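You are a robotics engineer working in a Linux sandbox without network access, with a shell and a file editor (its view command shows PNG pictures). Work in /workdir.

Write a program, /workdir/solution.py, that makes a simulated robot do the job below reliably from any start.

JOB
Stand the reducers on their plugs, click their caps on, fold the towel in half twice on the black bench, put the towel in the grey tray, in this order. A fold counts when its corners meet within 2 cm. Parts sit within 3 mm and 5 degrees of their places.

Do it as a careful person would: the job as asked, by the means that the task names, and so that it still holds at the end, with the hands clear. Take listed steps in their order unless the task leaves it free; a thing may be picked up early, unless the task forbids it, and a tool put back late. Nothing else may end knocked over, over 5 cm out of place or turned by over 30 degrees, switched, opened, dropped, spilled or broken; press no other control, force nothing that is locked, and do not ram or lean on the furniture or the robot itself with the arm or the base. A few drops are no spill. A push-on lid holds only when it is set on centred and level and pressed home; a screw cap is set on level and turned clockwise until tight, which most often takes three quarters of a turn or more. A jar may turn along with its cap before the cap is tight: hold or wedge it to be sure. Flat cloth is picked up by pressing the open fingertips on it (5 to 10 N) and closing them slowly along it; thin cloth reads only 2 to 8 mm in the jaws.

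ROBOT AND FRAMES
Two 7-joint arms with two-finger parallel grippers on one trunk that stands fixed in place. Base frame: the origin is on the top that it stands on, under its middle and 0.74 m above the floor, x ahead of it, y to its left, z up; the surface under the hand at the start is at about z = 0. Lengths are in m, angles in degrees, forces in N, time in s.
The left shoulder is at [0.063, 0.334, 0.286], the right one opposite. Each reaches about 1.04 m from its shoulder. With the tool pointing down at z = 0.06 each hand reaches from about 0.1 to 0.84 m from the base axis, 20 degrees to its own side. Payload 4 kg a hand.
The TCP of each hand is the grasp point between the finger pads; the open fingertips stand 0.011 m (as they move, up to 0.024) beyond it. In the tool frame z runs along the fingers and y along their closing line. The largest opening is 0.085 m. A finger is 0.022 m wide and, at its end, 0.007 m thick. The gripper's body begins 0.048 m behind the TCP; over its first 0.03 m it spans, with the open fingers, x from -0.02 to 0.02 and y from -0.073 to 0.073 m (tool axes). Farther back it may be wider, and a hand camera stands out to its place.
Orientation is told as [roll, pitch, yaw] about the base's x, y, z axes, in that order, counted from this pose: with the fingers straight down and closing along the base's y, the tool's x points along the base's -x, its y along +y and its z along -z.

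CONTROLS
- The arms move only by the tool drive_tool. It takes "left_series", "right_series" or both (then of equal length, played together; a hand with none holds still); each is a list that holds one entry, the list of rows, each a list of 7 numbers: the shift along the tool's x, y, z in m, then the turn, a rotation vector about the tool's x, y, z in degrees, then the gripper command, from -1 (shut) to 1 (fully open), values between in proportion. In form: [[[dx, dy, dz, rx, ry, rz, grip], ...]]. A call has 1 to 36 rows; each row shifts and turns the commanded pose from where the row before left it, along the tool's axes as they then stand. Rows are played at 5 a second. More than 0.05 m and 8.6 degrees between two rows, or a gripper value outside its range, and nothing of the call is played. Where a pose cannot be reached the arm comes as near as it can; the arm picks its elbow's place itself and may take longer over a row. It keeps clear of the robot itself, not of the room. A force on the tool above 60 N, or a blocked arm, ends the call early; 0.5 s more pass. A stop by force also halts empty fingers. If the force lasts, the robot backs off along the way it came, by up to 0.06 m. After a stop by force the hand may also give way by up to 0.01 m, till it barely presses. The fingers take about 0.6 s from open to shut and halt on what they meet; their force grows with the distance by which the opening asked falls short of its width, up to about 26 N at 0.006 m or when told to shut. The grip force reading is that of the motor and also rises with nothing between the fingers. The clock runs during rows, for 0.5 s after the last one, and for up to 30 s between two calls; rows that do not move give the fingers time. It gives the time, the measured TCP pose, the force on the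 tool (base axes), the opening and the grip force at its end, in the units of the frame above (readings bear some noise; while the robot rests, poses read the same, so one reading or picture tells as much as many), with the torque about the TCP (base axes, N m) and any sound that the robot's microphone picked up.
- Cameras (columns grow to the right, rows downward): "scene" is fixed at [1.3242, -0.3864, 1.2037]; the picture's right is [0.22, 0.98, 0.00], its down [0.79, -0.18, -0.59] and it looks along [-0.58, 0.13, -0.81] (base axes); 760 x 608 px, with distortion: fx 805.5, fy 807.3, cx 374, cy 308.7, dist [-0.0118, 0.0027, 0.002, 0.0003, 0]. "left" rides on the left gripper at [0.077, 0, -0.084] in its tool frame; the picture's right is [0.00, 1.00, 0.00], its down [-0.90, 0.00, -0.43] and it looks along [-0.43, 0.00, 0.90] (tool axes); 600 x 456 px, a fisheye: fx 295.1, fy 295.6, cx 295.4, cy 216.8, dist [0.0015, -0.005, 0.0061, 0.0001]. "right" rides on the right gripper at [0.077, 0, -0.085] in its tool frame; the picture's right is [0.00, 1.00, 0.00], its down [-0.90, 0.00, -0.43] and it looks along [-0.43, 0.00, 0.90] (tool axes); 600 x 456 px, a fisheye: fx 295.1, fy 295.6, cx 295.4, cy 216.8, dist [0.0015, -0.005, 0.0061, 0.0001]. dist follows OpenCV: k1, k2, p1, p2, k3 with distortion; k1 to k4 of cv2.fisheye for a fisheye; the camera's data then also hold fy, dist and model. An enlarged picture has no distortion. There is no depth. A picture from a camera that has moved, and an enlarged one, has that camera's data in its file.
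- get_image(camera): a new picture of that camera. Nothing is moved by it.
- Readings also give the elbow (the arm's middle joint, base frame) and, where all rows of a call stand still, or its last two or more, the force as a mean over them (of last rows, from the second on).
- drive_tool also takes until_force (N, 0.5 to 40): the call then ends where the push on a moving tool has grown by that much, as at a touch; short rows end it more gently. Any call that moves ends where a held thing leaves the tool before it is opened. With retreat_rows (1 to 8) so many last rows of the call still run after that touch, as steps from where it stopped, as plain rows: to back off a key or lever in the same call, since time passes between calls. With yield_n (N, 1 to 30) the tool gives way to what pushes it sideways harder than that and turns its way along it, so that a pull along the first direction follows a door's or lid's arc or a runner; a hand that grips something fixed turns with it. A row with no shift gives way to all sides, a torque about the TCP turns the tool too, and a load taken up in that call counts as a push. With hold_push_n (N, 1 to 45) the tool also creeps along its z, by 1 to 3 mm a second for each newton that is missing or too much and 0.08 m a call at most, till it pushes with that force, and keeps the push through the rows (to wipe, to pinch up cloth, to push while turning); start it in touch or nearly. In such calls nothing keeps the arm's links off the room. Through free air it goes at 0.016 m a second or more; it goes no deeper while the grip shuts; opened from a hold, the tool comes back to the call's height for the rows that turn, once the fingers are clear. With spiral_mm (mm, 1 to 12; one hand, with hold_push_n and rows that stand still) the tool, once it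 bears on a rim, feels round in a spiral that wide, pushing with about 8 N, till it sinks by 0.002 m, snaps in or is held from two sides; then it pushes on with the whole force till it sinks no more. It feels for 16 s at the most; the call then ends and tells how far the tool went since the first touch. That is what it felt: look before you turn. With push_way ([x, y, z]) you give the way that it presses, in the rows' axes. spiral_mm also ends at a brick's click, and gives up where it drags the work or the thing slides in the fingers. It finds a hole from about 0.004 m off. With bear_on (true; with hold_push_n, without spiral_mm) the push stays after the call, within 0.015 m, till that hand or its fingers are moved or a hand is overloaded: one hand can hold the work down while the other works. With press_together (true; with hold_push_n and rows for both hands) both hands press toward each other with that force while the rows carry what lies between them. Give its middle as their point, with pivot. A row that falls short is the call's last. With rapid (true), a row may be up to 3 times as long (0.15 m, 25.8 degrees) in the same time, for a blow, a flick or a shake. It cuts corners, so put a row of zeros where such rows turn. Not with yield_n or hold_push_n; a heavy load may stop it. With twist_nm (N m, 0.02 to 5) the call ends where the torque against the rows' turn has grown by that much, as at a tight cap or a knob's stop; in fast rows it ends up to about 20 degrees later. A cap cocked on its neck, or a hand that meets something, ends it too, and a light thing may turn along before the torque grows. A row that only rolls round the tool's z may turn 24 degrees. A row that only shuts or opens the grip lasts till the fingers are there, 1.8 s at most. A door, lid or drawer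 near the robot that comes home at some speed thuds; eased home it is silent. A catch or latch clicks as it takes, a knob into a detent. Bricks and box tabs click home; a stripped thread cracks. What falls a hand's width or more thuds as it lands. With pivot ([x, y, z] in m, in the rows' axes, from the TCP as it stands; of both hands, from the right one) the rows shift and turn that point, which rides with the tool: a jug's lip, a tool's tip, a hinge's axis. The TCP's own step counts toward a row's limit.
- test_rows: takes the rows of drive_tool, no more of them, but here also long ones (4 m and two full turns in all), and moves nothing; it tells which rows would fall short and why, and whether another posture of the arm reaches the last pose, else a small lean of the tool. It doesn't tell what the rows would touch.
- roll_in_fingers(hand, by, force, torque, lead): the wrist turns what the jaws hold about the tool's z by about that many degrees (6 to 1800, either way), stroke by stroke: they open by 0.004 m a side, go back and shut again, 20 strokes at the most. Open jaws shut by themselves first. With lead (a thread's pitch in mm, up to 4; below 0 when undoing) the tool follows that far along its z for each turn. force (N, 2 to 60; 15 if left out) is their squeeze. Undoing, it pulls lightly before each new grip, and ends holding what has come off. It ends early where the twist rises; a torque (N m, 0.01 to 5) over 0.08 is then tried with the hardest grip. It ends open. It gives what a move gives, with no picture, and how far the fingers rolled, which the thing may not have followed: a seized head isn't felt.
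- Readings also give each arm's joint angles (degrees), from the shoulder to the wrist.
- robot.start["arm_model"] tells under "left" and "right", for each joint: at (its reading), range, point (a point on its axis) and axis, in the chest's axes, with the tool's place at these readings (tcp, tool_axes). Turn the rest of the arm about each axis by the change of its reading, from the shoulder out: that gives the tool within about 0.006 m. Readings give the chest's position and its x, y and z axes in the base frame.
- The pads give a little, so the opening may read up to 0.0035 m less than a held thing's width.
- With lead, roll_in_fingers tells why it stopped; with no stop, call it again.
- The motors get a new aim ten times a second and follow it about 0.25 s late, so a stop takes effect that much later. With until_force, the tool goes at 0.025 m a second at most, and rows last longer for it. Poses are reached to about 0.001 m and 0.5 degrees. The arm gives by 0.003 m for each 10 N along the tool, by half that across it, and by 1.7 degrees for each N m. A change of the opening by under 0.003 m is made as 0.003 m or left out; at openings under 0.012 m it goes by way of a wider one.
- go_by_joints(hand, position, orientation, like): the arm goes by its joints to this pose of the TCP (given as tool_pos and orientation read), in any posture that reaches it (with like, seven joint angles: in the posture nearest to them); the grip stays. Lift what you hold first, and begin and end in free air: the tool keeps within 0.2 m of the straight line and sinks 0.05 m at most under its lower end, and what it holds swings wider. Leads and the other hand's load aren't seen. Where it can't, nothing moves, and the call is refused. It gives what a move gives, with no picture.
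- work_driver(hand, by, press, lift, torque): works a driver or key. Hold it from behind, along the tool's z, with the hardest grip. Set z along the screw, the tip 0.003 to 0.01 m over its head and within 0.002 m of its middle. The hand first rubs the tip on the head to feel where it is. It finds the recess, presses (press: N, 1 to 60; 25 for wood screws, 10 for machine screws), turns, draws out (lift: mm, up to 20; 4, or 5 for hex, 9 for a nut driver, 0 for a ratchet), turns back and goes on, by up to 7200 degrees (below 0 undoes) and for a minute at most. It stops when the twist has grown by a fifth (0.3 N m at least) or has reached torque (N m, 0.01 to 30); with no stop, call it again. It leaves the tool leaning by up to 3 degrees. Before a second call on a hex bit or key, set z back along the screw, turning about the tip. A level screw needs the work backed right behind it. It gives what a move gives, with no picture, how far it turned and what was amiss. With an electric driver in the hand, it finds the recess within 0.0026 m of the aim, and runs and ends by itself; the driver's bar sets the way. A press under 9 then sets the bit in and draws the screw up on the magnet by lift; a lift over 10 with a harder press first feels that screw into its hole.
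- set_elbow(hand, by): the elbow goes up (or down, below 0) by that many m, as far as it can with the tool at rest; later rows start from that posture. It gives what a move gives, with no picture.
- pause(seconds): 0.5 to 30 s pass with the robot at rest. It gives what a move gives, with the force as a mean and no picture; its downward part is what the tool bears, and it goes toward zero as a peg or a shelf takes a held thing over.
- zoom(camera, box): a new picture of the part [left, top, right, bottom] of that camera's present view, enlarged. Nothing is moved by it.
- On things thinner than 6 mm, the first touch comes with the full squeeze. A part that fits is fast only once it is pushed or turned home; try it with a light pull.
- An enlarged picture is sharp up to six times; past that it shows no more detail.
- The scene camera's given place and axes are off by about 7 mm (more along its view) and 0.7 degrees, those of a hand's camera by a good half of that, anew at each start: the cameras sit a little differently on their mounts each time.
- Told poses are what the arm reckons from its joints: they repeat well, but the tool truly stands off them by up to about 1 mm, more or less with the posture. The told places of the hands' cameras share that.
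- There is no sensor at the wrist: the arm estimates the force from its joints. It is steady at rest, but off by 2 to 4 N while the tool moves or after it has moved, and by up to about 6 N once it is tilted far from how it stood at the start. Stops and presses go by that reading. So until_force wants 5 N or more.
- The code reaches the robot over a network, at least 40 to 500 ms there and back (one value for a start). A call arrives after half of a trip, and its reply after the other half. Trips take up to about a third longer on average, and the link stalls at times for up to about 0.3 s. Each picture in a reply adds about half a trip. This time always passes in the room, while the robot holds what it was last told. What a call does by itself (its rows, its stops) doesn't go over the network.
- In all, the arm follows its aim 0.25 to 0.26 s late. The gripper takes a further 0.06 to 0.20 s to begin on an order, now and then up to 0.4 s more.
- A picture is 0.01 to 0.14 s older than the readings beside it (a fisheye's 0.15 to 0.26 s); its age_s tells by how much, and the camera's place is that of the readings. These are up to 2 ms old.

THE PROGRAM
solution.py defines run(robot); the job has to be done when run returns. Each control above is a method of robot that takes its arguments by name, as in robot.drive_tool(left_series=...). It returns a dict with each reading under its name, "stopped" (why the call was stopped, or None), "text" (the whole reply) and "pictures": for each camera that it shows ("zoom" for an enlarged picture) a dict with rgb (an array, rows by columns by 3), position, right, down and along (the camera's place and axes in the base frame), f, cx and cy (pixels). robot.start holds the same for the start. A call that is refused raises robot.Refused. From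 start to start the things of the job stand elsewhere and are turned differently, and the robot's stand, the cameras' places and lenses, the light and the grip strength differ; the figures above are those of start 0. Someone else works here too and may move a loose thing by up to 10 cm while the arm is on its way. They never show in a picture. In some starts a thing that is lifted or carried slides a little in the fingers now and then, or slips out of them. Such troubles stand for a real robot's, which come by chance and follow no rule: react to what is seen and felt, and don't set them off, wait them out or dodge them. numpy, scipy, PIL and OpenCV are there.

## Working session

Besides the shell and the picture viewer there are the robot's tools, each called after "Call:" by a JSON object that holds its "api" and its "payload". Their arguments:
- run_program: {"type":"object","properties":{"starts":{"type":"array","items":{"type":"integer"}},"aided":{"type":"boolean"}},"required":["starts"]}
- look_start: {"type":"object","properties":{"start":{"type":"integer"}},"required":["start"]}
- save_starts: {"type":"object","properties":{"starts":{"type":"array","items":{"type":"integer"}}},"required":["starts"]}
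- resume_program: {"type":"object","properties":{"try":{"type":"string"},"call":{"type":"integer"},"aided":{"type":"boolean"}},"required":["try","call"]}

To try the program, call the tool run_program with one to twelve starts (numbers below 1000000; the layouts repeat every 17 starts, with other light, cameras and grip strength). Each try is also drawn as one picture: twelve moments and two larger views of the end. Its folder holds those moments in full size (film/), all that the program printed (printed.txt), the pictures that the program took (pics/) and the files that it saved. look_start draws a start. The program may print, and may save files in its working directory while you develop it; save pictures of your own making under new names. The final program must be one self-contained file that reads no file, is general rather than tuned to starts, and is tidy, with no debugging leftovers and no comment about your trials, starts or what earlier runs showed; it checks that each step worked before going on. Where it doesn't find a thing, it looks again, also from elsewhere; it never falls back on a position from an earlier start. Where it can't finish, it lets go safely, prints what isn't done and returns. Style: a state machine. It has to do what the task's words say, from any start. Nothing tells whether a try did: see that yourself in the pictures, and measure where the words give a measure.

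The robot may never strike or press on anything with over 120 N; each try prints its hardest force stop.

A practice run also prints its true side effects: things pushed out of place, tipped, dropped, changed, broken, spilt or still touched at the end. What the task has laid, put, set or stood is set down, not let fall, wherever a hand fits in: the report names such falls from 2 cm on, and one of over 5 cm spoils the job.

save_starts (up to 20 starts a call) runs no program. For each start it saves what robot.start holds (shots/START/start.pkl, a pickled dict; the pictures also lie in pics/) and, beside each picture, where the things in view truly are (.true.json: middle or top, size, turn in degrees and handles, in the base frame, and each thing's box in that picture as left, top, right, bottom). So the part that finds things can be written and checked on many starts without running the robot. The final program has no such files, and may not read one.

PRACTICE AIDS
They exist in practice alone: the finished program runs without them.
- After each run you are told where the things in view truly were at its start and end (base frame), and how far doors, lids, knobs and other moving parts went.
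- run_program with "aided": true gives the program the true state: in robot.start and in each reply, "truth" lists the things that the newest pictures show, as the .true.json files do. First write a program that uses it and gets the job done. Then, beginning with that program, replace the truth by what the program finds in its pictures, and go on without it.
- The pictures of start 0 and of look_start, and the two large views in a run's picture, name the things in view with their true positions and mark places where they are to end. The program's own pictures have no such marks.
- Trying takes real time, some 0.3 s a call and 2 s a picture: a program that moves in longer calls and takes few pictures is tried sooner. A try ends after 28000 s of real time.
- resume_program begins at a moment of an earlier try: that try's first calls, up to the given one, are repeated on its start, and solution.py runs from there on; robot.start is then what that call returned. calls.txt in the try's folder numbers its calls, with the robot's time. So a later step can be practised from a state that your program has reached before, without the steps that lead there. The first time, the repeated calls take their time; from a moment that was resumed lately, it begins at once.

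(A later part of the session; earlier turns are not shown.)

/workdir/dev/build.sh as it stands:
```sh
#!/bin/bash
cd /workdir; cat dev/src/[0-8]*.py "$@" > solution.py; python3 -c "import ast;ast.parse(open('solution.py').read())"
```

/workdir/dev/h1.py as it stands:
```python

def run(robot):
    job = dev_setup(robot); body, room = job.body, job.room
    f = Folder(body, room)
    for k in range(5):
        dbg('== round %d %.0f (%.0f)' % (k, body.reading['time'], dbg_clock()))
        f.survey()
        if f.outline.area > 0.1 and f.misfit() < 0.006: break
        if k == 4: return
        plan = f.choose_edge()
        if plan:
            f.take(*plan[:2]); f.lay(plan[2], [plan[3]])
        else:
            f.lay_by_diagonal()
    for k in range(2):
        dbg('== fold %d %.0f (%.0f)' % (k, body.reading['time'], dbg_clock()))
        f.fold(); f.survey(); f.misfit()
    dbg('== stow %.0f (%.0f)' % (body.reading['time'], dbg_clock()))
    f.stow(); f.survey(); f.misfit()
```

```bash
cd /workdir; cat dev/src/30_body.py dev/src/25_cloth.py dev/src/22_bench.py
```

```text
# ---------------------------------------------------------------- the robot

class Body:
    """The robot's arms, grippers and cameras."""

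    def __init__(self, robot):
        self.robot = robot
        self.reading = robot.start
        self.sounds = ""
        self.opening = {hand: OPEN for hand in HANDS}
        self.mounts = {camera: np.zeros(6) for camera in ("scene",) + HANDS}
        self.shoulder, self.wrist_sense = {}, {}
        for hand in HANDS:
            model = robot.start["arm_model"][hand]
            points = np.array(model["point"])
            self.shoulder[hand] = points[1] + robot.start["chest position"]
            self.wrist_sense[hand] = np.sign(np.dot(model["axis"][6], np.array(model["tool_axes"])[2]))
            self.upper_arm, self.forearm = norm(points[3] - points[1]), norm(points[5] - points[3])
            self.hand_length = norm(points[5] - model["tcp"])
        self.tilts = self._least_tilts()

    def _least_tilts(self):
        """For each distance from the shoulder and height, in cm, the least outward tilt at which the fingertips get there."""
        tilts = np.arange(-56.0, 57.0, 2.0)
        spots = grid(np.arange(0.0, 1.05, 0.01), np.arange(0.0, 0.6, 0.01), tilts)
        poses = np.zeros(spots.shape[:-1] + (6,))
        poses[..., [0, 2, 4]], poses[..., 3] = spots, 180.0
        poses[..., :3] += at_height(self.shoulder["left"], 0.0) - tool_axes(poses[0, 0])[..., 2] * tip_reach(0.0)
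        return tilts[np.argmin(np.abs(tilts) + 3000 * np.maximum(0.016 - self.arm("left", poses)[2], 0), -1)]

    def tilt(self, hand, tips):
        """The least outward tilt at which the hand's fingertips get to these points."""
        cells = 100 * np.stack([norm(tips[..., :2] - self.shoulder[hand][:2]), tips[..., 2]])
        return ndimage.map_coordinates(self.tilts, cells.reshape(2, -1), order=1, mode="nearest").reshape(tips.shape[:-1])

    def holding_poses(self, hand, tips, yaws):
        """Poses that put the shut fingertips at these points, as upright as the arm allows."""
        tips = np.asarray(tips, float)
        off_middle = heading(yaws - self.middle_yaw(hand, tips))
        tilt = self.tilt(hand, tips)[..., None] * off_middle * [1, -1]
        poses = np.concatenate([tips, np.broadcast_to(yaws, tips.shape[:-1])[..., None], tilt], -1)
        return advanced(poses, -tip_reach(0.0))

    def tips(self, hand):
        """Where the shut fingertips are."""
        return self.place(hand) + self.axes(hand)[:, 2] * tip_reach(0.0)

    def place(self, hand):
        return np.array(self.reading[f"{hand}_tool_pos"], float)

    def axes(self, hand):
        return Rotation.from_euler("xyz", self.reading[f"{hand}_orientation"], degrees=True).as_matrix() @ TOOL_DOWN

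    def width(self, hand):
        return self.reading[f"{hand}_width"]

    def force(self, hand):
        return np.array(self.reading[f"{hand}_force"], float)

    def pose(self, hand):
        """The measured pose; its yaw counts whole turns as the last joint does."""
        pose = np.r_[self.place(hand), tool_angles(self.axes(hand))]
        wound = self.middle_yaw(hand, pose) - self.wrist_sense[hand] * self.reading[f"{hand}_joint angles"][6]
        pose[3] = wound + wrap(pose[3] - wound)
        return pose

    def middle_yaw(self, hand, place):
        """The yaw at which the last joint is in the middle of its range."""
        return bearing(np.asarray(place)[..., :2] - self.shoulder[hand][:2]) + 180.0

    def arm(self, hand, poses):
        """Wrist and elbow for these poses, and the room in metres that is left to the arm's limits."""
        along = tool_axes(poses)[..., 2]
        wrist = poses[..., :3] - self.hand_length * along
        span = wrist - self.shoulder[hand]
        length = np.clip(norm(span), 0.15, self.upper_arm + self.forearm - 1e-4)
        ahead = (length ** 2 + self.upper_arm ** 2 - self.forearm ** 2) / (2 * length)
        aside = unit(UP - unit(span) * unit(span)[..., 2:])
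        elbow = self.shoulder[hand] + unit(span) * ahead[..., None] + aside * np.sqrt(self.upper_arm ** 2 - ahead ** 2)[..., None]
        bend = np.degrees(np.arccos(np.clip(np.sum(unit(wrist - elbow) * along, -1), -1, 1)))
        wound = np.abs(poses[..., 3] - self.middle_yaw(hand, poses))
        limits = [self.upper_arm + self.forearm - 0.012 - norm(span), norm(span) - 0.255, norm(span[..., :2]) - 0.15,
                  (112 - bend) * 0.003, (bend - 12) * 0.003, (195 - wound) * 0.002]
        return wrist, elbow, np.min(limits, 0)

    def view(self, camera, picture=None):
        """A new picture of that camera, or one that was taken with the present readings."""
        picture = picture or self.robot.get_image(camera=camera)["pictures"][camera]
        tool = (self.place(camera), self.axes(camera), self.width(camera)) if camera in HANDS else None
        return View(picture, camera, tool).mount(self.mounts[camera])

    def rows(self, tracks, openings):
        rows = []
        for before, after, opening in zip(tracks[:-1], tracks[1:], openings):
            axes = tool_axes(before)
            turn = Rotation.from_matrix(axes.T @ tool_axes(after)).as_rotvec(degrees=True)
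            grip = np.clip(2 * opening / OPEN - 1, -1, 1)
            rows.append([float(v) for v in (*((after[:3] - before[:3]) @ axes), *turn, grip)])
        return rows

    def move(self, paths, speed=0.2, openings=None, rest=1, least=1, **options):
        """Drive each hand through its poses, leg by leg and together, then stand still for some rows.

        Openings are reached gradually over the first leg. Returns why the call was stopped, if it was.
        """
        paths = {hand: np.atleast_2d(np.array(path, float)) for hand, path in paths.items()}
        tracks = {hand: [self.pose(hand)] for hand in paths}
        grips = {hand: [] for hand in paths}
        for leg in range(len(next(iter(paths.values())))):
            steps = {hand: paths[hand][leg] - tracks[hand][-1] for hand in paths}
            count = max(max(norm(step[:3]) / (0.2 * speed), norm(step[3:]) / 8.0) for step in steps.values())
            count = max(int(np.ceil(count - 1e-6)), least)
            for hand, step in steps.items():
                wanted = (openings or {}).get(hand, self.opening[hand])
                tracks[hand] += list(tracks[hand][-1] + np.outer(np.arange(1, count + 1) / count, step))
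                grips[hand] += list(np.linspace(self.opening[hand], wanted, count + 1)[1:])
                self.opening[hand] = wanted
        rows = {hand: self.rows(track + track[-1:] * rest, grips[hand] + grips[hand][-1:] * rest) for hand, track in tracks.items()}
        return self.play(rows, **options)

    def play(self, rows, **options):
        for first in range(0, len(next(iter(rows.values()))), 36):
            self.reading = self.robot.drive_tool(**{f"{hand}_series": [part[first:first + 36]] for hand, part in rows.items()}, **options)
            self.sounds += f" {self.reading.get('heard') or ''}"
            if self.reading["stopped"]:
                break
        return self.reading["stopped"]

    def stay(self, hands, rows=1, **options):
        return self.move({hand: self.pose(hand) for hand in hands}, rest=rows - 1, **options)

    def grip(self, openings, rows=1, **options):
        """Bring the fingers to these openings over so many rows, with the hands at rest."""
        return self.move({hand: self.pose(hand) for hand in openings}, openings=openings, least=rows, **options)

    def settle(self, hand, pose):
        """Go to a pose close by, and take out what the arm falls short of it."""
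        for _ in range(3):
            miss = pose - self.pose(hand)
            if norm(miss[:2]) < 0.0004 and abs(miss[2]) < 0.001 and norm(miss[3:]) < 0.5:
                break
            self.move({hand: pose}, speed=0.08)

    def lift(self, hand, by, speed=0.12):
        return self.move({hand: shifted(self.pose(hand), [0, 0, by])}, speed=speed)

    def lower(self, hand, z, force, speed=0.02):
        """Go straight down to this height; True if the hand met something on the way."""
        return bool(self.move({hand: raised(self.pose(hand), z)}, speed=speed, until_force=force))

    def push_down(self, hand, force, rows, **options):
        """Bear down with this force, wherever the fingers point."""
        return self.stay([hand], rows, hold_push_n=force, push_way=[float(v) for v in -self.axes(hand)[2]], **options)

    def elbow_up(self, hand):
        short = self.arm(hand, self.pose(hand))[1][2] - self.reading[f"{hand}_elbow"][2]
        if short > 0.025:
            self.reading = self.robot.set_elbow(hand=hand, by=float(short))


def hand_balls(width):
    """Balls [x, y, z, radius], in the tool's frame, that cover a hand at this opening."""
    gap, tip = width / 2, tip_reach(width)
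    finger = [(-0.007, gap + 0.004, tip - 0.005, 0.005), (0.007, gap + 0.004, tip - 0.005, 0.005),
              (-0.005, gap + 0.007, tip - 0.022, 0.009), (0.005, gap + 0.007, tip - 0.022, 0.009),
              (0.0, gap + 0.016, tip - 0.046, 0.017), (0.0, gap / 2 + 0.034, -0.068, 0.021)]
    trunk = [(0.0, 0.0, z, 0.046) for z in (-0.1, -0.15, -0.2, -0.25, -0.31)]
    fittings = [(0.086, 0.0, -0.097, 0.026), (0.056, 0.0, -0.115, 0.02), (0.055, 0.0, -0.19, 0.045), (-0.045, 0.0, -0.105, 0.03)]
    return np.array(finger + [(x, -y, z, r) for x, y, z, r in finger] + trunk + fittings)


class Room:
    """What the hands have to keep clear of, and the choice of poses and ways among it."""

    def __init__(self, body):
        self.body = body
        self.plate = self.leaflet = self.tray = self.brink = None
        self.posts = np.zeros((0, 4))

    def balls(self, hand, poses, width):
        """Middles and radii of balls over the hand, then over the arm, and the room to the arm's limits."""
        local = hand_balls(width)
        middles = poses[..., None, :3] + np.einsum("...ij,kj->...ki", tool_axes(poses), local[:, :3])
        wrist, elbow, room = self.body.arm(hand, poses)
        shares = np.linspace(0.2, 1.0, 5)[:, None]
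        shoulder = self.body.shoulder[hand]
        limbs = [wrist[..., None, :] + shares * (elbow - wrist)[..., None, :], shoulder + shares * (elbow - shoulder)[..., None, :]]
        return np.concatenate([middles] + limbs, -2), np.r_[local[:, 3], np.full(10, 0.05)], room

    def gaps(self, hand, poses, width, posts=None, other=None):
        """For each pose, the least gap between the arm and things, and the room to the arm's limits.

        Posts are upright cylinders [x, y, radius, top]; other is the pose of the other hand.
        """
        poses = np.asarray(poses, float)
        middles, radii, room = self.balls(hand, poses, width)
        own = [(*self.body.shoulder[h][:2], 0.06, 0.36) for h in HANDS] + [(0.0, 0.0, 0.06, 0.16), (-0.01, 0.0, 0.035, 1.0)]
        posts = np.concatenate([self.posts if posts is None else np.reshape(posts, (-1, 4)), own])
        near = middles[..., :-10, None, :]
        beside = np.maximum(norm(near[..., :2] - posts[:, :2]) - posts[:, 2], 0.0)
        gap = (np.hypot(beside, np.maximum(near[..., 2] - posts[:, 3], 0.0)).min(-1) - radii[:-10]).min(-1)
        gap = np.minimum(gap, (middles[..., 4:, 2] - radii[4:])[..., radii[4:] > 0.015].min(-1))
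        if self.leaflet is not None:
            gap = np.minimum(gap, (self.to_leaflet(middles) - radii).min(-1) - 0.008)
        if self.tray is not None:
            beside = np.abs(np.abs(in_frame(self.tray, middles)).max(-1) - TRAY_HALF)
            gap = np.minimum(gap, (np.hypot(beside, np.maximum(middles[..., 2] - TRAY_RIM, 0.0)) - radii).min(-1))
        other = self.body.pose(fellow(hand)) if other is None else np.asarray(other)
        others, other_radii, _ = self.balls(fellow(hand), other, self.body.opening[fellow(hand)])
        apart = norm(middles[..., :, None, :] - others[..., None, :, :]) - radii[:, None] - other_radii
        return np.minimum(gap, apart.min((-1, -2)) - 0.01), room

    def to_leaflet(self, points):
        local = in_frame(self.leaflet, points)
        depth, height = local[..., 1] + LEAFLET_HALF[1], points[..., 2]
        slope = unit(LEAFLET_SLOPE)
        front = height * -slope[0] - depth * slope[1]
        over = -depth * slope[0] + height * slope[1] - norm(LEAFLET_SLOPE)
        section = np.where((front > 0) & (over > 0), np.hypot(front, over),
                           np.max([front, height - LEAFLET_SLOPE[1], depth - 2 * LEAFLET_HALF[1]], 0))
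        return np.hypot(np.maximum(section, 0.0), np.maximum(np.abs(local[..., 0]) - LEAFLET_HALF[0], 0.0))

    def clearance(self, places, overhang=0.0):
        """How far these places of the bench are from the things that stay on it, and from its edges."""
        def outside(pose, half):
            beyond = np.abs(in_frame(pose, places)) - half
            return norm(np.maximum(beyond, 0.0)) + np.minimum(beyond.max(-1), 0.0)

        feet = [*(self.body.shoulder[hand][:2] for hand in HANDS), np.zeros(2)]
        gaps = [norm(places - foot) - 0.055 for foot in feet]
        gaps += [outside(pose, half) for pose, half in ((self.plate, PLATE_HALF), (self.leaflet, LEAFLET_HALF), (self.tray, TRAY_HALF)) if pose is not None]
        if self.brink is not None:
            depth = in_frame(self.brink, places)[..., 1]
            gaps += [depth + overhang, BENCH_DEPTH - depth]
        return np.min(gaps, 0)

    def in_sight(self, view, place):
        """Whether the camera sees this place of the bench, and not the leaflet in front of it."""
        return self.leaflet is None or self.to_leaflet(np.linspace(at_height(place, 0.02), view.place, 80)).min() > 0.004

    def strain(self, hand, poses, width, posts=None, other=None, rise=0.06):
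        """How awkward it is to work at each pose and to rise from it; 100 and more where it can't be done."""
        poses = np.asarray(poses, float)
        gap, room = np.minimum(self.gaps(hand, poses, width, posts, other),
                               self.gaps(hand, shifted(poses, [0, 0, rise]), width, posts, other))
        wound = np.abs(poses[..., 3] - self.body.middle_yaw(hand, poses))
        return (600 * np.maximum(0.014 - gap, 0) + 30 * np.maximum(0.04 - gap, 0) + 60 * np.maximum(0.025 - room, 0)
                + (wound / 110) ** 2 + (wound / 145) ** 8 + 100 * (gap < 0.001) + (room < 0) * (100 - 1000 * room))

    def way(self, hand, goal, height, width):
        """Poses that lead from where the hand is to the goal: up, across and down."""
        start = self.body.pose(hand)
        aside = across(unit(goal[:2] - start[:2]))
        best = None
        for extra, bow in sorted(itertools.product((0.0, 0.05, 0.12, 0.24), (0.0, -0.08, 0.08, -0.18, 0.18)), key=lambda c: c[0] + abs(c[1])):
            first, last = (raised(pose, max(pose[2], height + extra)) for pose in (start, goal))
            path = [first, shifted((first + last) / 2, bow * aside), last, goal]
            legs = np.concatenate([np.linspace(a, b, 8) for a, b in zip(path[:2], path[1:3])])
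            gap, room = self.gaps(hand, legs, width)
            slack = min(gap.min() - min(0.02, gap[0], gap[-1]), room.min() - min(0.0, room[0]))
            if best is None or slack > best[0]:
                best = slack, path
            if slack > -0.001:
                break
        return [pose for before, pose in zip([start] + best[1], best[1]) if norm(pose - before) > 0.002] or [goal]

    def travel(self, hand, goal, height, opening=None, speed=0.24):
        """Take the hand to the goal, crossing at this height at least."""
        body = self.body
        opening = body.opening[hand] if opening is None else opening
        for _ in range(3):
            path = self.way(hand, goal, height, max(opening, body.width(hand)))
            stopped = body.move({hand: path}, speed=speed, openings={hand: opening}, rest=2)
            miss = body.pose(hand) - goal
            if norm(miss[:3]) < 0.006 and norm(miss[3:]) < 3.0:
                return
            if stopped and "left the tool" in stopped:
                raise Trouble("the load has left the fingers")
            body.elbow_up(hand)
        raise Trouble(f"the {hand} hand doesn't get to its place")

    def look_pose(self, hand, target, height, turn=0.0):
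        """An easy pose, about this much turned from the wrist's middle, whose camera looks at the target."""
        yaws = self.body.middle_yaw(hand, target) + turn + np.arange(-45.0, 46.0, 15.0)
        options = grid(yaws, np.arange(-30.0, 41.0, 10.0), [0.0, 0.04, 0.08]).reshape(-1, 3)
        poses = np.c_[np.tile(at_height(target, height), (len(options), 1)), options[:, :2], np.zeros(len(options))]
        poses[:, :2] -= heading(options[:, 0] + 180) * (0.1 * height - 0.03) + unit(target[:2] - self.body.shoulder[hand][:2]) * options[:, 2:]
        strain = self.strain(hand, poses, OPEN, rise=0.0) + np.abs(options[:, 1]) / 10 + 20 * options[:, 2] + np.abs(options[:, 0] - yaws[3]) / 20
        return poses[strain.argmin()]

    def look(self, hand, target, height, turn=0.0):
        self.travel(hand, self.look_pose(hand, target, height, turn), height, OPEN)
        return self.body.view(hand)

    def park_pose(self, hand):
        """A pose out of the way, to the hand's own side."""
        place = self.body.shoulder[hand][:2] + (0.31 * heading(5.0) if hand == "left" else 0.42 * heading(-30.0))
        return np.r_[place, 0.34, self.body.middle_yaw(hand, place), 0.0, 0.0]

    def park(self, hand):
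        self.travel(hand, self.park_pose(hand), 0.2, OPEN)
# ---------------------------------------------------------------- the towel's outline

TOWEL = np.array([0.386, 0.292])


@dataclass
class Tip:
    """A point at which the towel's outline turns; its flaw is small where it looks like a flat corner."""
    place: np.ndarray
    inward: np.ndarray
    flaw: float
    index: int


def fit_line(points):
    """A point and the direction of the line through these points."""
    line = cv2.fitLine(np.float32(points) * 1000, cv2.DIST_HUBER, 1.0, 0.01, 0.01).ravel().astype(float)
    return line[2:] / 1000, line[:2] * np.sign(line[:2] @ (points[-1] - points[0]))


def crossing(first, second):
    (a, along_a), (b, along_b) = first, second
    slant = along_a @ across(along_b)
    return a + along_a * ((b - a) @ across(along_b)) / (slant if abs(slant) > 0.05 else 0.05)


class Outline:
    """The towel as a picture shows it from above: points round it, counterclockwise and one STEP apart."""
    STEP = 0.002

    def __init__(self, view, points, hidden):
        self.view, self.points, self.hidden = view, points, hidden
        self.area = cv2.contourArea(np.float32(points))
        self.middle = (points.min(0) + points.max(0)) / 2

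    @classmethod
    def find(cls, view, level=0.003):
        green = view.colours["green"]
        excess = cv2.GaussianBlur((green * (view.bright + 15)).astype(np.float32), (0, 0), 0.5)
        share = excess / np.maximum(cv2.dilate(excess, np.ones((5, 5), np.uint8)), 4.0)
        plan = Plan((-0.15, -0.95), (1.0, 0.45), 0.001)
        green, share, clear = plan.lay(view, level, green, share, view.clear)
        cloth = cv2.morphologyEx(np.uint8((green > 0.045) & (share > 0.45) & (clear > 0.99)), cv2.MORPH_CLOSE, np.ones((5, 5), np.uint8))
        labels, count = ndimage.label(cloth)
        sure = np.bincount(labels[green > 0.12], minlength=count + 2)[1:]
        if sure.max() * plan.step ** 2 < 0.002:
            return None
        border = max(cv2.findContours(np.uint8(labels == 1 + sure.argmax()), cv2.RETR_EXTERNAL, cv2.CHAIN_APPROX_NONE)[0], key=len)
        border = ndimage.gaussian_filter1d(plan.place(border[:, 0, ::-1]), 1.5, axis=0, mode="wrap")
        if cv2.contourArea(np.float32(border), oriented=True) < 0:
            border = border[::-1]
        length = np.r_[0, np.cumsum(norm(np.diff(border, axis=0)))]
        points = np.stack([np.interp(np.arange(0, length[-1], cls.STEP), length, axis) for axis in border.T], -1)
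        return cls(view, points, plan.read(cv2.erode(clear, np.ones((9, 9), np.uint8)), points) < 0.99)

    def stretch(self, index, near, far):
        """The points from near to far along the outline from this one; backward where these are negative."""
        steps = np.arange(round(abs(near) / self.STEP), round(abs(far) / self.STEP) + 1)
        return self.points[(index + int(np.sign(far)) * steps) % len(self.points)]

    def covers(self, places):
        """How far inside the outline these places lie."""
        border = np.float32(self.points * 1000)
        return np.array([cv2.pointPolygonTest(border, (1000 * x, 1000 * y), True) for x, y in np.reshape(places, (-1, 2))]) / 1000

    def tips(self):
        """The outline's tips, the most corner-like first."""
        span = int(0.024 / self.STEP)
        ahead, behind = (unit(np.roll(self.points, shift, 0) - self.points) for shift in (-span, span))
        angle = (bearing(behind) - bearing(ahead)) % 360
        tips = []
        for index in np.flatnonzero((angle < 140) & (angle <= ndimage.minimum_filter1d(angle, 2 * span, mode="wrap")) & ~self.hidden):
            sides = [self.stretch(index, 0.008, far) for far in (0.05, -0.05)]
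            lines = [fit_line(side) for side in sides]
            bent = max(np.abs((side - point) @ across(along)).max() for side, (point, along) in zip(sides, lines))
            square = abs((bearing(lines[1][1]) - bearing(lines[0][1])) % 360 - 90)
            blunt = norm(crossing(*lines) - self.points[index])
            flaw = square / 15 + bent / 0.004 + max(blunt - 0.003, 0) / 0.006
            tips.append(Tip(self.points[index], unit(ahead[index] + behind[index]), float(flaw), int(index)))
        return sorted(tips, key=lambda tip: tip.flaw)

    def corners(self):
        """The corners of the quadrangle that the outline follows, with a long side first, and how far it strays from it."""
        box = cv2.boxPoints(cv2.minAreaRect(np.float32(self.points * 1000))).astype(float) / 1000
        nearest = np.sort(norm(self.points - box[:, None]).argmin(1))
        corners = np.array([crossing(fit_line(self.stretch(i, 0.016, 0.08)), fit_line(self.stretch(i, -0.016, -0.08))) for i in nearest])
        sides = np.roll(corners, -1, 0) - corners
        inside = np.sum((self.points[:, None] - corners) * across(unit(sides)), -1).min(1)
        first = int(norm(sides)[1::2].sum() > norm(sides)[::2].sum())
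        return np.roll(corners, -first, 0), np.abs(inside).max()


# ---------------------------------------------------------------- the bench and the tray

BENCH_DEPTH = 0.68
TRAY_HALF = 0.1215
TRAY_RIM = 0.025
SQUARE = np.array([[-1, -1], [1, -1], [1, 1], [-1, 1]])


def grey_slopes(view, plan, z):
    """The slopes of the brightness along the plan's axes, cut off at 1, where the picture is neither hidden nor coloured."""
    coloured = np.max([view.colours[name] for name in ("green", "blue", "red", "yellow")], 0) > 0.13
    usable = cv2.erode(np.uint8((view.clear > 0) & ~coloured), np.ones((5, 5), np.uint8))
    image, usable = plan.lay(view, z, cv2.GaussianBlur(view.colours["bright"], (0, 0), 0.7), usable)
    slopes = np.stack([cv2.Sobel(image, cv2.CV_32F, dx, dy, scale=0.125) for dx, dy in ((0, 1), (1, 0))], -1)
    return slopes * ((usable > 0.99) / (norm(slopes) + 8 * plan.step))[..., None]


def find_tray(view):
    """[x, y, yaw] of the square tray, and the share of its rim along which the picture has an edge."""
    def best_of(plan, yaws):
        slopes = grey_slopes(view, plan, TRAY_RIM)
        reach = int(1.45 * TRAY_HALF / plan.step)
        offsets = grid(*[np.arange(-reach, reach + 1.0)] * 2) * plan.step
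        found = []
        for yaw in yaws:
            sides = []
            for out in heading([yaw, yaw + 90]):
                edge = np.float32(np.abs(slopes @ out) - np.abs(slopes @ across(out)))
                for sign in (-1, 1):
                    side = np.exp(-0.5 * ((offsets @ out - sign * TRAY_HALF) / (0.002 + 0.3 * plan.step)) ** 2) * (np.abs(offsets @ across(out)) < 0.105)
                    sides.append(cv2.filter2D(edge, -1, side / side.sum(), borderType=cv2.BORDER_CONSTANT))
            score = np.mean(np.sqrt(np.maximum(sides, 0.0)), 0) ** 2
            cell = np.unravel_index(score.argmax(), score.shape)
            found.append((float(score[cell]), np.r_[plan.place(cell), yaw]))
        return max(found, key=lambda pair: pair[0])

    _, tray = best_of(Plan((-0.15, -0.45), (0.75, 0.55), 0.004), np.arange(0.0, 90.0, 3.0))
    score, tray = best_of(Plan.around(tray, 0.19, 0.0015), tray[2] + np.arange(-3.0, 3.1, 0.75))
    return tray, score


def find_brink(view, plate):
    """[x, y, yaw] of the bench's front edge beside the plate, with the bench to the left of yaw, and how well it fits."""
    plan = Plan.around(view.place, 0.5, 0.002)
    slopes = grey_slopes(view, plan, 0.0)
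    along = np.arange(-0.3, 0.3, 0.01)[:, None] * [1, 0]
    abreast = in_frame(plate, view.place)[0]
    tries = grid(np.arange(0.1, 0.5, 0.001), np.arange(-12.0, 12.1, 0.25)).reshape(-1, 2)
    lines = np.c_[on_bench(plate, np.c_[np.full(len(tries), abreast), tries[:, 0]]), plate[2] + 180 + tries[:, 1]]
    rise = np.float32(slopes @ across(heading(plate[2])))
    scores = plan.read(np.maximum(rise, 0.0), on_bench(lines[:, None], along)).mean(1)
    return lines[scores.argmax()], float(scores.max())
```

```bash
cd /workdir; cat dev/src/40_fit.py dev/src/80_job.py; ./dev/build.sh dev/h0.py dev/h1.py
```

```text
# ---------------------------------------------------------------- reducers and caps

CARRY_HEIGHT = 0.074
FINGER_PLAY = 0.024
BARE, STOOD, COVERED, CLICKED = range(4)


class Fitter:
    """Finds the reducers and caps and fits them on the plate."""

    def __init__(self, body, room):
        self.body, self.room = body, room
        self.hand = "right"
        self.loose = []
        self.heap = []
        self.seats = [BARE] * len(SEATS)
        self.held = None

    # ------------------------------------------------------------ what stands where

    def posts(self, but=None, seat=None):
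        """The things on the bench as upright cylinders, without one loose part or one seat."""
        posts = []
        for part in self.loose:
            if part is not but:
                kind = part.kind
                posts += [(*part.place, kind.radius, part.level + 0.012),
                          (*part.place, max(kind.grip_width / 2, 0.8 * kind.radius), part.level + kind.height)]
        for index, (size, _) in enumerate(SEATS):
            top = PLATE_TOP + (REDUCERS[size].height + 0.003 if self.seats[index] else PLUGS[size].height)
            if index != seat:
                posts.append((*seat_place(self.room.plate, index), CAPS[size].radius, top))
        if but is None or not but.level:
            rim = [*grid(np.linspace(-0.104, 0.104, 15), [-0.06, 0.06]).reshape(-1, 2),
                   *grid([-0.104, 0.104], np.linspace(-0.045, 0.045, 7)).reshape(-1, 2)]
            posts += [(*place, 0.011, PLATE_TOP) for place in on_bench(self.room.plate, rim)]
        return posts

    def update_room(self):
        self.room.posts = np.array(self.posts() + self.heap)

    def note_heap(self, view):
        """Keep the hand off the crumpled towel."""
        outline = Outline.find(view, 0.015)
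        if outline is not None:
            places = Plan(outline.points.min(0), outline.points.max(0), 0.025).places.reshape(-1, 2)
            self.heap = [(*place, 0.014, min(0.01 + 1.3 * depth, 0.08)) for place, depth in zip(places, outline.covers(places)) if depth > 0.006]

    def note(self, view, middle, half=0.3):
        """Bring the list of loose parts up to date with a picture."""
        def plain(part):
            """Whether a part that stood here could not be missed in the picture."""
            around = at_height(part.place + 0.03 * ring(8), 0.0)
            return (view.fisheye and not part.level and norm(part.place - view.place[:2]) < 0.8 * view.place[2]
                    and np.all(np.abs(part.place - middle[:2]) < half - 0.04) and view.shows(around).all() and view.shows(around + 0.045 * UP).all())

        seen = [part for part in find_parts(view, Plan.around(middle, half, 0.0015))
                if np.any(np.abs(in_frame(self.room.plate, part.place)) > PLATE_HALF + 0.008)
                and self.room.in_sight(view, part.place) and not self.behind_plate(view, part)]
        if view.camera == "scene":
            seen = [part for part in seen if all(norm(old.place - part.place) > 0.03 for old in self.loose)]
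        self.loose = seen + [old for old in self.loose if not plain(old) and all(norm(old.place - part.place) > 0.03 for part in seen)]
        self.update_room()

    def behind_plate(self, view, part):
        """Whether what looks like this loose part is one that has been fitted on the plate."""
        pixel = view.project(at_height(part.place, part.kind.height))
        top = view.on_level(pixel, self.level_of(part.kind) + part.kind.height)
        return any(state and norm(seat_place(self.room.plate, seat) - top) < 0.018 for seat, state in enumerate(self.seats))

    def forget(self, place):
        self.loose = [part for part in self.loose if norm(part.place - place) > 0.012]
        self.update_room()

    def level_of(self, kind):
        """The height at which the foot of such a part comes to rest on its seat."""
        return PLATE_TOP + (REDUCERS[kind.size].height - 0.009 if kind.colour else 0.0)

    def is_seated(self, view, kind, seat):
        goal = seat_place(self.room.plate, seat)
        place, match = measure_upright(view, kind, goal, self.level_of(kind), doubt=0.003)
        dbg('  seated?', kind.name, seat, (place - goal) * 1e3, match)
        return match > 0.5 and norm(place - goal) < 0.003

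    def read_seats(self, view):
        """Correct the seats' states where the picture plainly tells otherwise."""
        for seat, (size, _) in enumerate(SEATS):
            if self.is_seated(view, CAPS[size], seat):
                self.seats[seat] = max(self.seats[seat], COVERED)
            elif self.is_seated(view, REDUCERS[size], seat):
                self.seats[seat] = STOOD
            elif self.is_seated(view, PLUGS[size], seat):
                self.seats[seat] = BARE
        self.update_room()

    def calibrate(self):
        """Measure the plate from several sides, which also tells how the hand's camera is mounted."""
        room, views, plates = self.room, [], []
        for height, turn in ((0.26, 0), (0.13, -85), (0.11, 0), (0.13, 85)):
            view = room.look(self.hand, room.plate[:2], height, turn)
            plate = find_plate(view)
            if plate is not None:
                room.plate = measure_plate(view, plate)[0]
                views.append(view)
                plates.append(room.plate)
        if len(views) < 3:
            raise Trouble("the plate isn't seen from enough sides")
        self.body.mounts[self.hand], room.plate, fit = calibrate_on_plate(views, plates)
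        dbg('calibration', len(views), fit, self.body.mounts[self.hand] * 1e3)
        if fit < 0.6:
            raise Trouble("the views of the plate don't agree")
        return views

    def search(self, kind):
        """Look along the bench until a part of this kind is seen."""
        room = self.room
        for spot in ((0.0, 0.14), (-0.25, 0.12), (0.2, 0.12), (-0.45, 0.12), (-0.3, -0.05), (0.3, 0.0)):
            place = on_bench(room.plate, spot)
            self.note(room.look(self.hand, place, 0.2), place, 0.35)
            if any(part.kind == kind for part in self.loose):
                return
        self.note(self.body.view("scene"), room.plate, 0.7)
        if not any(part.kind == kind for part in self.loose):
            raise Trouble(f"no {kind.name} is to be seen")

    # ------------------------------------------------------------ taking a part

    def grip_poses(self, kind, foot, lean):
        """Poses, one for each yaw, at which the fingers hold a part whose foot is here."""
        yaws = self.body.middle_yaw(self.hand, foot) + np.arange(-135.0, 136.0, 7.5)
        poses = np.c_[np.tile(foot, (len(yaws), 1)), yaws, np.full(len(yaws), lean), np.zeros(len(yaws))]
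        tilt = np.radians(abs(lean))
        tips = foot[2] + kind.grip_height + (0.011 if kind.colour else 0.004) * np.sin(tilt)
        above_tips = (kind.height - kind.grip_height) * (0.5 if kind.colour else 0.8)
        poses[:, :3] = at_height(foot, tips + above_tips) - tool_axes(poses)[..., 2] * (tip_reach(kind.grip_width) - above_tips / np.cos(tilt))
        return poses

    def choose(self, part, seat, heap):
        """The strain and the poses at which to take the part and to fit it; they share their lean."""
        kind, width = part.kind, part.kind.grip_width + FINGER_PLAY
        best = None
        for lean in (0, 6, -6, 12, -12, 18, -18, 24, -24, 30, -30, 36, -36, 42, 48):
            if best and best[0] < abs(lean) / 3:
                break
            takes = self.grip_poses(kind, at_height(part.place, part.level), lean)
            fits = self.grip_poses(kind, at_height(seat_place(self.room.plate, seat), self.level_of(kind)), lean)
            strain = (self.room.strain(self.hand, takes, width, self.posts(but=part) + heap, rise=0.09)[:, None]
                      + self.room.strain(self.hand, fits, width - 0.008, self.posts(but=part, seat=seat))
                      + np.abs(takes[:, None, 3] - fits[:, 3]) / 150 + abs(lean) / 3)
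            take, fit = np.unravel_index(strain.argmin(), strain.shape)
            if best is None or strain.min() < best[0]:
                best = strain.min(), takes[take], fits[fit]
        return best

    def pick(self, kind, seat):
        """Take a loose part of this kind; returns the pose at which it is to be fitted."""
        body, hand = self.body, self.hand
        for heap in (self.heap, []):
            options = [(*self.choose(part, seat, heap), part) for part in self.loose if part.kind == kind]
            strain, take, fit, part = min(options, key=lambda o: o[0] + 3 * norm(o[3].place - self.room.plate[:2]))
            if strain < 100:
                break
        else:
            self.forget(part.place)
            raise Trouble(f"there is no way to take a {kind.name}")
        over = take[2] + kind.height - kind.grip_height + 0.012
        self.room.travel(hand, raised(take, max(take[2] + 0.06, 0.09)), CARRY_HEIGHT + 0.025, kind.grip_width + FINGER_PLAY)
        place = part.place
        for close in (False, True):
            if close:
                body.settle(hand, raised(take, over))
            view = body.view(hand)
            found, match = measure_upright(view, kind, place, part.level, doubt=0.006)
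            dbg('look', kind.name, found, (found - place) * 1e3, match, take, strain)
            if match < 0.55 or norm(found - place) > 0.012:
                self.forget(part.place)
                self.note(self.room.look(hand, place, 0.17), place)
                raise Trouble(f"the {kind.name} is no longer where it was")
            if not close:
                self.note(view, place, 0.15)
            take, place = shifted(take, found - place), found
        body.settle(hand, raised(take, over))
        if body.lower(hand, take[2], 12.0, speed=0.025) and body.place(hand)[2] > take[2] + 0.003:
            body.lift(hand, 0.06)
            raise Trouble(f"the fingers met something beside the {kind.name}")
        body.settle(hand, take)
        body.grip({hand: kind.grip_width - 0.012}, rows=3, rest=2)
        self.forget(place)
        self.held = kind, (at_height(place, part.level) - body.place(hand)) @ body.axes(hand)
        if not self.holding():
            self.let_go()
            raise Trouble(f"the fingers missed the {kind.name}")
        return fit

    def holding(self):
        return self.held is not None and abs(self.body.width(self.hand) - self.held[0].grip_width + 0.001) < 0.005

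    def foot(self):
        return self.body.place(self.hand) + self.body.axes(self.hand) @ self.held[1]

    def let_go(self, rise=0.045):
        kind, self.held = self.held[0], None
        self.body.grip({self.hand: kind.grip_width + FINGER_PLAY - 0.008}, rows=2)
        self.body.lift(self.hand, rise)

    # ------------------------------------------------------------ fitting it

    def with_foot_at(self, pose, place):
        pose = pose.copy()
        pose[:3] = place - tool_axes(pose) @ self.held[1]
        return pose

    def carry(self, pose, place, height):
        """Take the held part over this place, with its foot at this height."""
        crossing = self.with_foot_at(pose, at_height(place, CARRY_HEIGHT))[2]
        self.room.travel(self.hand, self.with_foot_at(pose, at_height(place, height)), crossing, speed=0.2)

    def aim(self, pose, place, height):
        """See how the part sits in the fingers, and bring it upright and exactly over the place."""
        body, hand, kind = self.body, self.hand, self.held[0]
        foot, swing, match = measure_held(body.view(hand), kind, self.foot())
        dbg('held', (foot - self.foot()) * 1e3, swing, match, body.width(hand) * 1e3)
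        if not self.holding():
            raise Trouble(f"the {kind.name} has slipped out")
        pose = pose.copy()
        if match > 0.5:
            self.held = kind, (foot - body.place(hand)) @ body.axes(hand)
            if abs(swing) > 3.0:
                pose[4] = body.pose(hand)[4] - swing
        body.settle(hand, self.with_foot_at(pose, at_height(place, height)))

    def set_down(self, level):
        """Lower the held part until it bears; returns how far above this level it has stopped."""
        body, hand = self.body, self.hand
        body.lower(hand, body.place(hand)[2] - self.foot()[2] + level + 0.003, 12.0, speed=0.02)
        body.push_down(hand, 7.0, 3)
        dbg('down', (self.foot()[2] - level) * 1e3, body.force(hand))
        return self.foot()[2] - level

    def fit(self, seat, pose):
        """Set the held part on its seat, let it go and see that it is there."""
        body, hand, kind = self.body, self.hand, self.held[0]
        place, level = seat_place(self.room.plate, seat), self.level_of(kind)
        body.sounds = ""
        self.carry(pose, place, level + 0.03)
        for _ in range(2):
            self.aim(pose, place, level + 0.016)
            if self.set_down(level) > 0.005:
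                body.push_down(hand, 9.0, 4, spiral_mm=4.0)
                dbg('spiral', (self.foot()[2] - level) * 1e3, body.reading['stopped'])
            if self.holding() and self.foot()[2] - level < 0.005:
                break
            body.lift(hand, 0.022)
        else:
            raise Trouble(f"the {kind.name} doesn't go on its seat")
        self.let_go()
        if not self.is_seated(body.view(hand), kind, seat) and not self.is_seated(self.room.look(hand, place, 0.14), kind, seat):
            raise Trouble(f"the {kind.name} isn't on its seat")
        self.seats[seat] = STOOD if not kind.colour else CLICKED if "snap" in body.sounds else COVERED
        self.update_room()

    def click(self, seat):
        """Press the middle of a cap with the shut fingertips until it snaps."""
        body, hand, kind = self.body, self.hand, CAPS[SEATS[seat][0]]
        top = at_height(seat_place(self.room.plate, seat), self.level_of(kind) + kind.height)
        poses = np.c_[np.zeros((57, 3)), grid(body.middle_yaw(hand, top) + np.arange(-135.0, 136.0, 15.0), [0.0, 8.0, -8.0], [0.0]).reshape(-1, 3)]
        poses[:, :3] = top + 0.008 * UP - tool_axes(poses)[..., 2] * tip_reach(0.0)
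        strain = self.room.strain(hand, poses, 0.0, self.posts(seat=seat)) + np.abs(poses[:, 4]) + np.abs(poses[:, 3] - body.pose(hand)[3]) / 30
        pose = poses[strain.argmin()]
        self.room.travel(hand, pose, pose[2] + 0.012, 0.0, speed=0.12)
        body.sounds = ""
        for force in (32.0, 42.0):
            body.push_down(hand, 8.0, 3)
            z = body.place(hand)[2]
            body.push_down(hand, force, 5)
            dbg('press', force, (z - pose[2] + 0.008) * 1e3, (body.place(hand) - pose[:3] + 0.008 * UP) * 1e3, body.force(hand), body.sounds)
            body.move({hand: shifted(pose, [0, 0, 0.012])}, speed=0.1)
            if "snap" in body.sounds:
                self.seats[seat] = CLICKED
                return
        raise Trouble(f"the {kind.name} doesn't click")

    def put_aside(self):
        """Set the held part on a free place of the bench."""
        kind, pose = self.held[0], self.body.pose(self.hand)
        places = on_bench(self.room.plate, grid(np.arange(-0.35, 0.2, 0.025), np.arange(-0.05, 0.2, 0.025)).reshape(-1, 2))
        places = places[np.all(norm(places[:, None] - self.room.posts[:, :2]) - self.room.posts[:, 2] > 0.055, 1) & (self.room.clearance(places) > 0.05)]
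        poses = np.array([self.with_foot_at(pose, place) for place in at_height(places, 0.0)])
        place = places[np.argmin(self.room.strain(self.hand, poses, kind.grip_width + FINGER_PLAY) + 10 * norm(places - pose[:2]))]
        self.carry(pose, place, 0.02)
        self.set_down(0.0)
        self.let_go()
        self.loose.append(Part(kind, place))
        self.update_room()


# ---------------------------------------------------------------- the state machine

class Job:
    """Each state is a method that returns the name of the next one."""
    FITTING = ("choose", "fetch", "fit", "click", "inspect")

    def __init__(self, robot):
        self.robot = robot
        self.body = Body(robot)
        self.room = Room(self.body)
        self.fitter = Fitter(self.body, self.room)
        self.troubles = {}
        self.seat = self.kind = self.fit_pose = None

    def run(self):
        state = "survey"
        while state != "done":
            dbg('== %s %.0f (%.0f)' % (state, self.body.reading['time'], dbg_clock()))
            try:
                state = getattr(self, state)()
            except Trouble as trouble:
                dbg('TROUBLE', state, trouble, self.body.reading['stopped'], self.body.sounds)
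                stage = "fitting" if state in self.FITTING or state == "regain" else state
                self.troubles[stage] = self.troubles.get(stage, 0) + 1
                if self.troubles[stage] > 6:
                    return
                state = "regain" if state in ("fit", "click", "regain") else "choose" if stage == "fitting" else state

    def survey(self):
        body, room, fitter = self.body, self.room, self.fitter
        scene, left = (body.view(camera, self.robot.start["pictures"][camera]) for camera in ("scene", "left"))
        room.plate = find_plate(scene)
        room.leaflet, _ = find_leaflet(scene)
        for hand in HANDS:
            body.elbow_up(hand)
        room.park("left")
        views = fitter.calibrate()
        leaflet, match = find_leaflet(views[0])
        dbg('leaflet', room.leaflet, leaflet, match)
        if match > 3:
            room.leaflet = leaflet
        fitter.note(views[0], room.plate, 0.45)
        patch = on_bench(room.plate, [-0.32, 0.1])
        view = room.look("right", patch, 0.28)
        fitter.note_heap(view)
        fitter.note(view, patch, 0.45)
        room.brink, match = find_brink(view, room.plate)
        dbg('brink', room.brink, match)
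        for other in (scene, left):
            mount = calibrate_on_parts(other, find_parts(other, Plan(*BENCH_PART, 0.0015)), fitter.loose)
            dbg(other.camera, mount * 1e3 if mount is not None else None)
            if mount is not None:
                body.mounts[other.camera] = mount
        fitter.note(scene.mount(body.mounts["scene"]), room.plate, 0.6)
        room.tray, match = find_tray(scene)
        dbg('tray', room.tray, match, find_tray(view))
        dbg(len(fitter.loose), [(p.kind.name, p.place) for p in fitter.loose])
        return "choose"

    def choose(self):
        seats = self.fitter.seats
        self.seat = next((seat for state in (BARE, COVERED, STOOD) for seat in range(len(SEATS)) if seats[seat] == state), None)
        if self.seat is None:
            return "inspect"
        self.kind = (CAPS if seats[self.seat] else REDUCERS)[SEATS[self.seat][0]]
        return "click" if seats[self.seat] == COVERED else "fetch"

    def fetch(self):
        if not any(part.kind == self.kind for part in self.fitter.loose):
            self.fitter.search(self.kind)
        self.fit_pose = self.fitter.pick(self.kind, self.seat)
        return "fit"

    def fit(self):
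        self.fitter.fit(self.seat, self.fit_pose)
        return "choose"

    def click(self):
        self.fitter.click(self.seat)
        return "choose"

    def regain(self):
        fitter = self.fitter
        if fitter.holding():
            fitter.put_aside()
        fitter.held = None
        place = self.body.place("right")[:2]
        fitter.note(self.room.look("right", place, 0.2), place)
        fitter.read_seats(self.room.look("right", self.room.plate[:2], 0.16))
        return "choose"

    def inspect(self):
        self.fitter.read_seats(self.room.look("right", self.room.plate[:2], 0.16))
        if min(self.fitter.seats) < CLICKED:
            raise Trouble("a part is no longer on its seat")
        room = self.room
        view = room.look("right", on_bench(room.plate, [-0.32, 0.22]), 0.26)
        room.brink, match = find_brink(view, room.plate)
        dbg('brink', room.brink, match)
        view = room.look("right", room.tray[:2], 0.24)
        dbg('tray', find_tray(view))
        self.room.look("right", on_bench(self.room.plate, [-0.34, 0.08]), 0.34)
        dbg('STATE', repr(dict(brink=room.brink.tolist(), plate=room.plate.tolist(), leaflet=room.leaflet.tolist(), tray=find_tray(view)[0].tolist(), mounts={k: v.round(5).tolist() for k, v in self.body.mounts.items()})))
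        return "done"


def run(robot):
    Job(robot).run()
```

Call:
{"api": "resume_program", "payload": {"try": "043_start0", "call": 273, "aided": true}}

```text
start 0: the program ran to its end; ended at 647 s after 138 calls; force stops 0; side effects: none; picture: runs/046_start0/film.png
truly, at the start (base frame, m): large reducer middle [0.805, -0.401, 0.023], turned -83.0 degrees; large reducer middle [0.718, -0.228, 0.023], turned -55.0 degrees; large reducer middle [0.387, -0.254, 0.023], turned -158.0 degrees; small reducer middle [0.684, -0.306, 0.02], turned 96.0 degrees; small reducer middle [0.812, -0.285, 0.02], turned -21.0 degrees; small reducer middle [0.52, 0.029, 0.02], turned -91.0 degrees; red dust cap middle [0.512, -0.146, 0.006], turned -63.0 degrees; red dust cap middle [0.616, -0.102, 0.006], turned 61.0 degrees; red dust cap middle [0.555, -0.222, 0.006], turned 106.0 degrees; yellow dust cap middle [0.495, -0.305, 0.006], turned 42.0 degrees; yellow dust cap middle [0.421, 0.016, 0.006], turned 32.0 degrees; yellow dust cap middle [0.446, 0.079, 0.006], turned 170.0 degrees; towel middle [0.345, -0.087, 0.021], its own corners [[0.435, -0.16, 0.01], [0.35, -0.189, 0.001], [0.306, -0.098, 0.023], [0.37, 0.016, 0.001]], 27% lying open; black bench top [0.341, -0.225, 0.0], turned 135.0 degrees; towel tray top [0.153, 0.121, 0.004], turned 139.0 degrees; fittings leaflet middle [0.32, -0.529, 0.133], turned 127.0 degrees
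truly, at the end (base frame, m): large reducer middle [0.647, -0.485, 0.035], turned -92.0 degrees; large reducer middle [0.541, -0.379, 0.035], turned -62.0 degrees; large reducer middle [0.594, -0.432, 0.035], turned -153.0 degrees; small reducer middle [0.591, -0.328, 0.032], turned 94.0 degrees; small reducer middle [0.697, -0.435, 0.032], turned -20.0 degrees; small reducer middle [0.644, -0.382, 0.032], turned -94.0 degrees; red dust cap middle [0.594, -0.432, 0.054], turned -67.0 degrees; red dust cap middle [0.647, -0.485, 0.054], turned 61.0 degrees; red dust cap middle [0.541, -0.379, 0.054], turned 122.0 degrees; yellow dust cap middle [0.591, -0.328, 0.049], turned 90.0 degrees; yellow dust cap middle [0.697, -0.435, 0.049], turned 25.0 degrees; yellow dust cap middle [0.644, -0.382, 0.049], turned 135.0 degrees; towel middle [0.372, -0.102, 0.004], its own corners [[0.335, -0.319, 0.028], [0.145, -0.139, 0.001], [0.412, 0.138, 0.001], [0.538, -0.073, 0.001]], 86% lying open; black bench top [0.341, -0.225, 0.0], turned 135.0 degrees; towel tray top [0.153, 0.121, 0.004], turned 139.0 degrees
```

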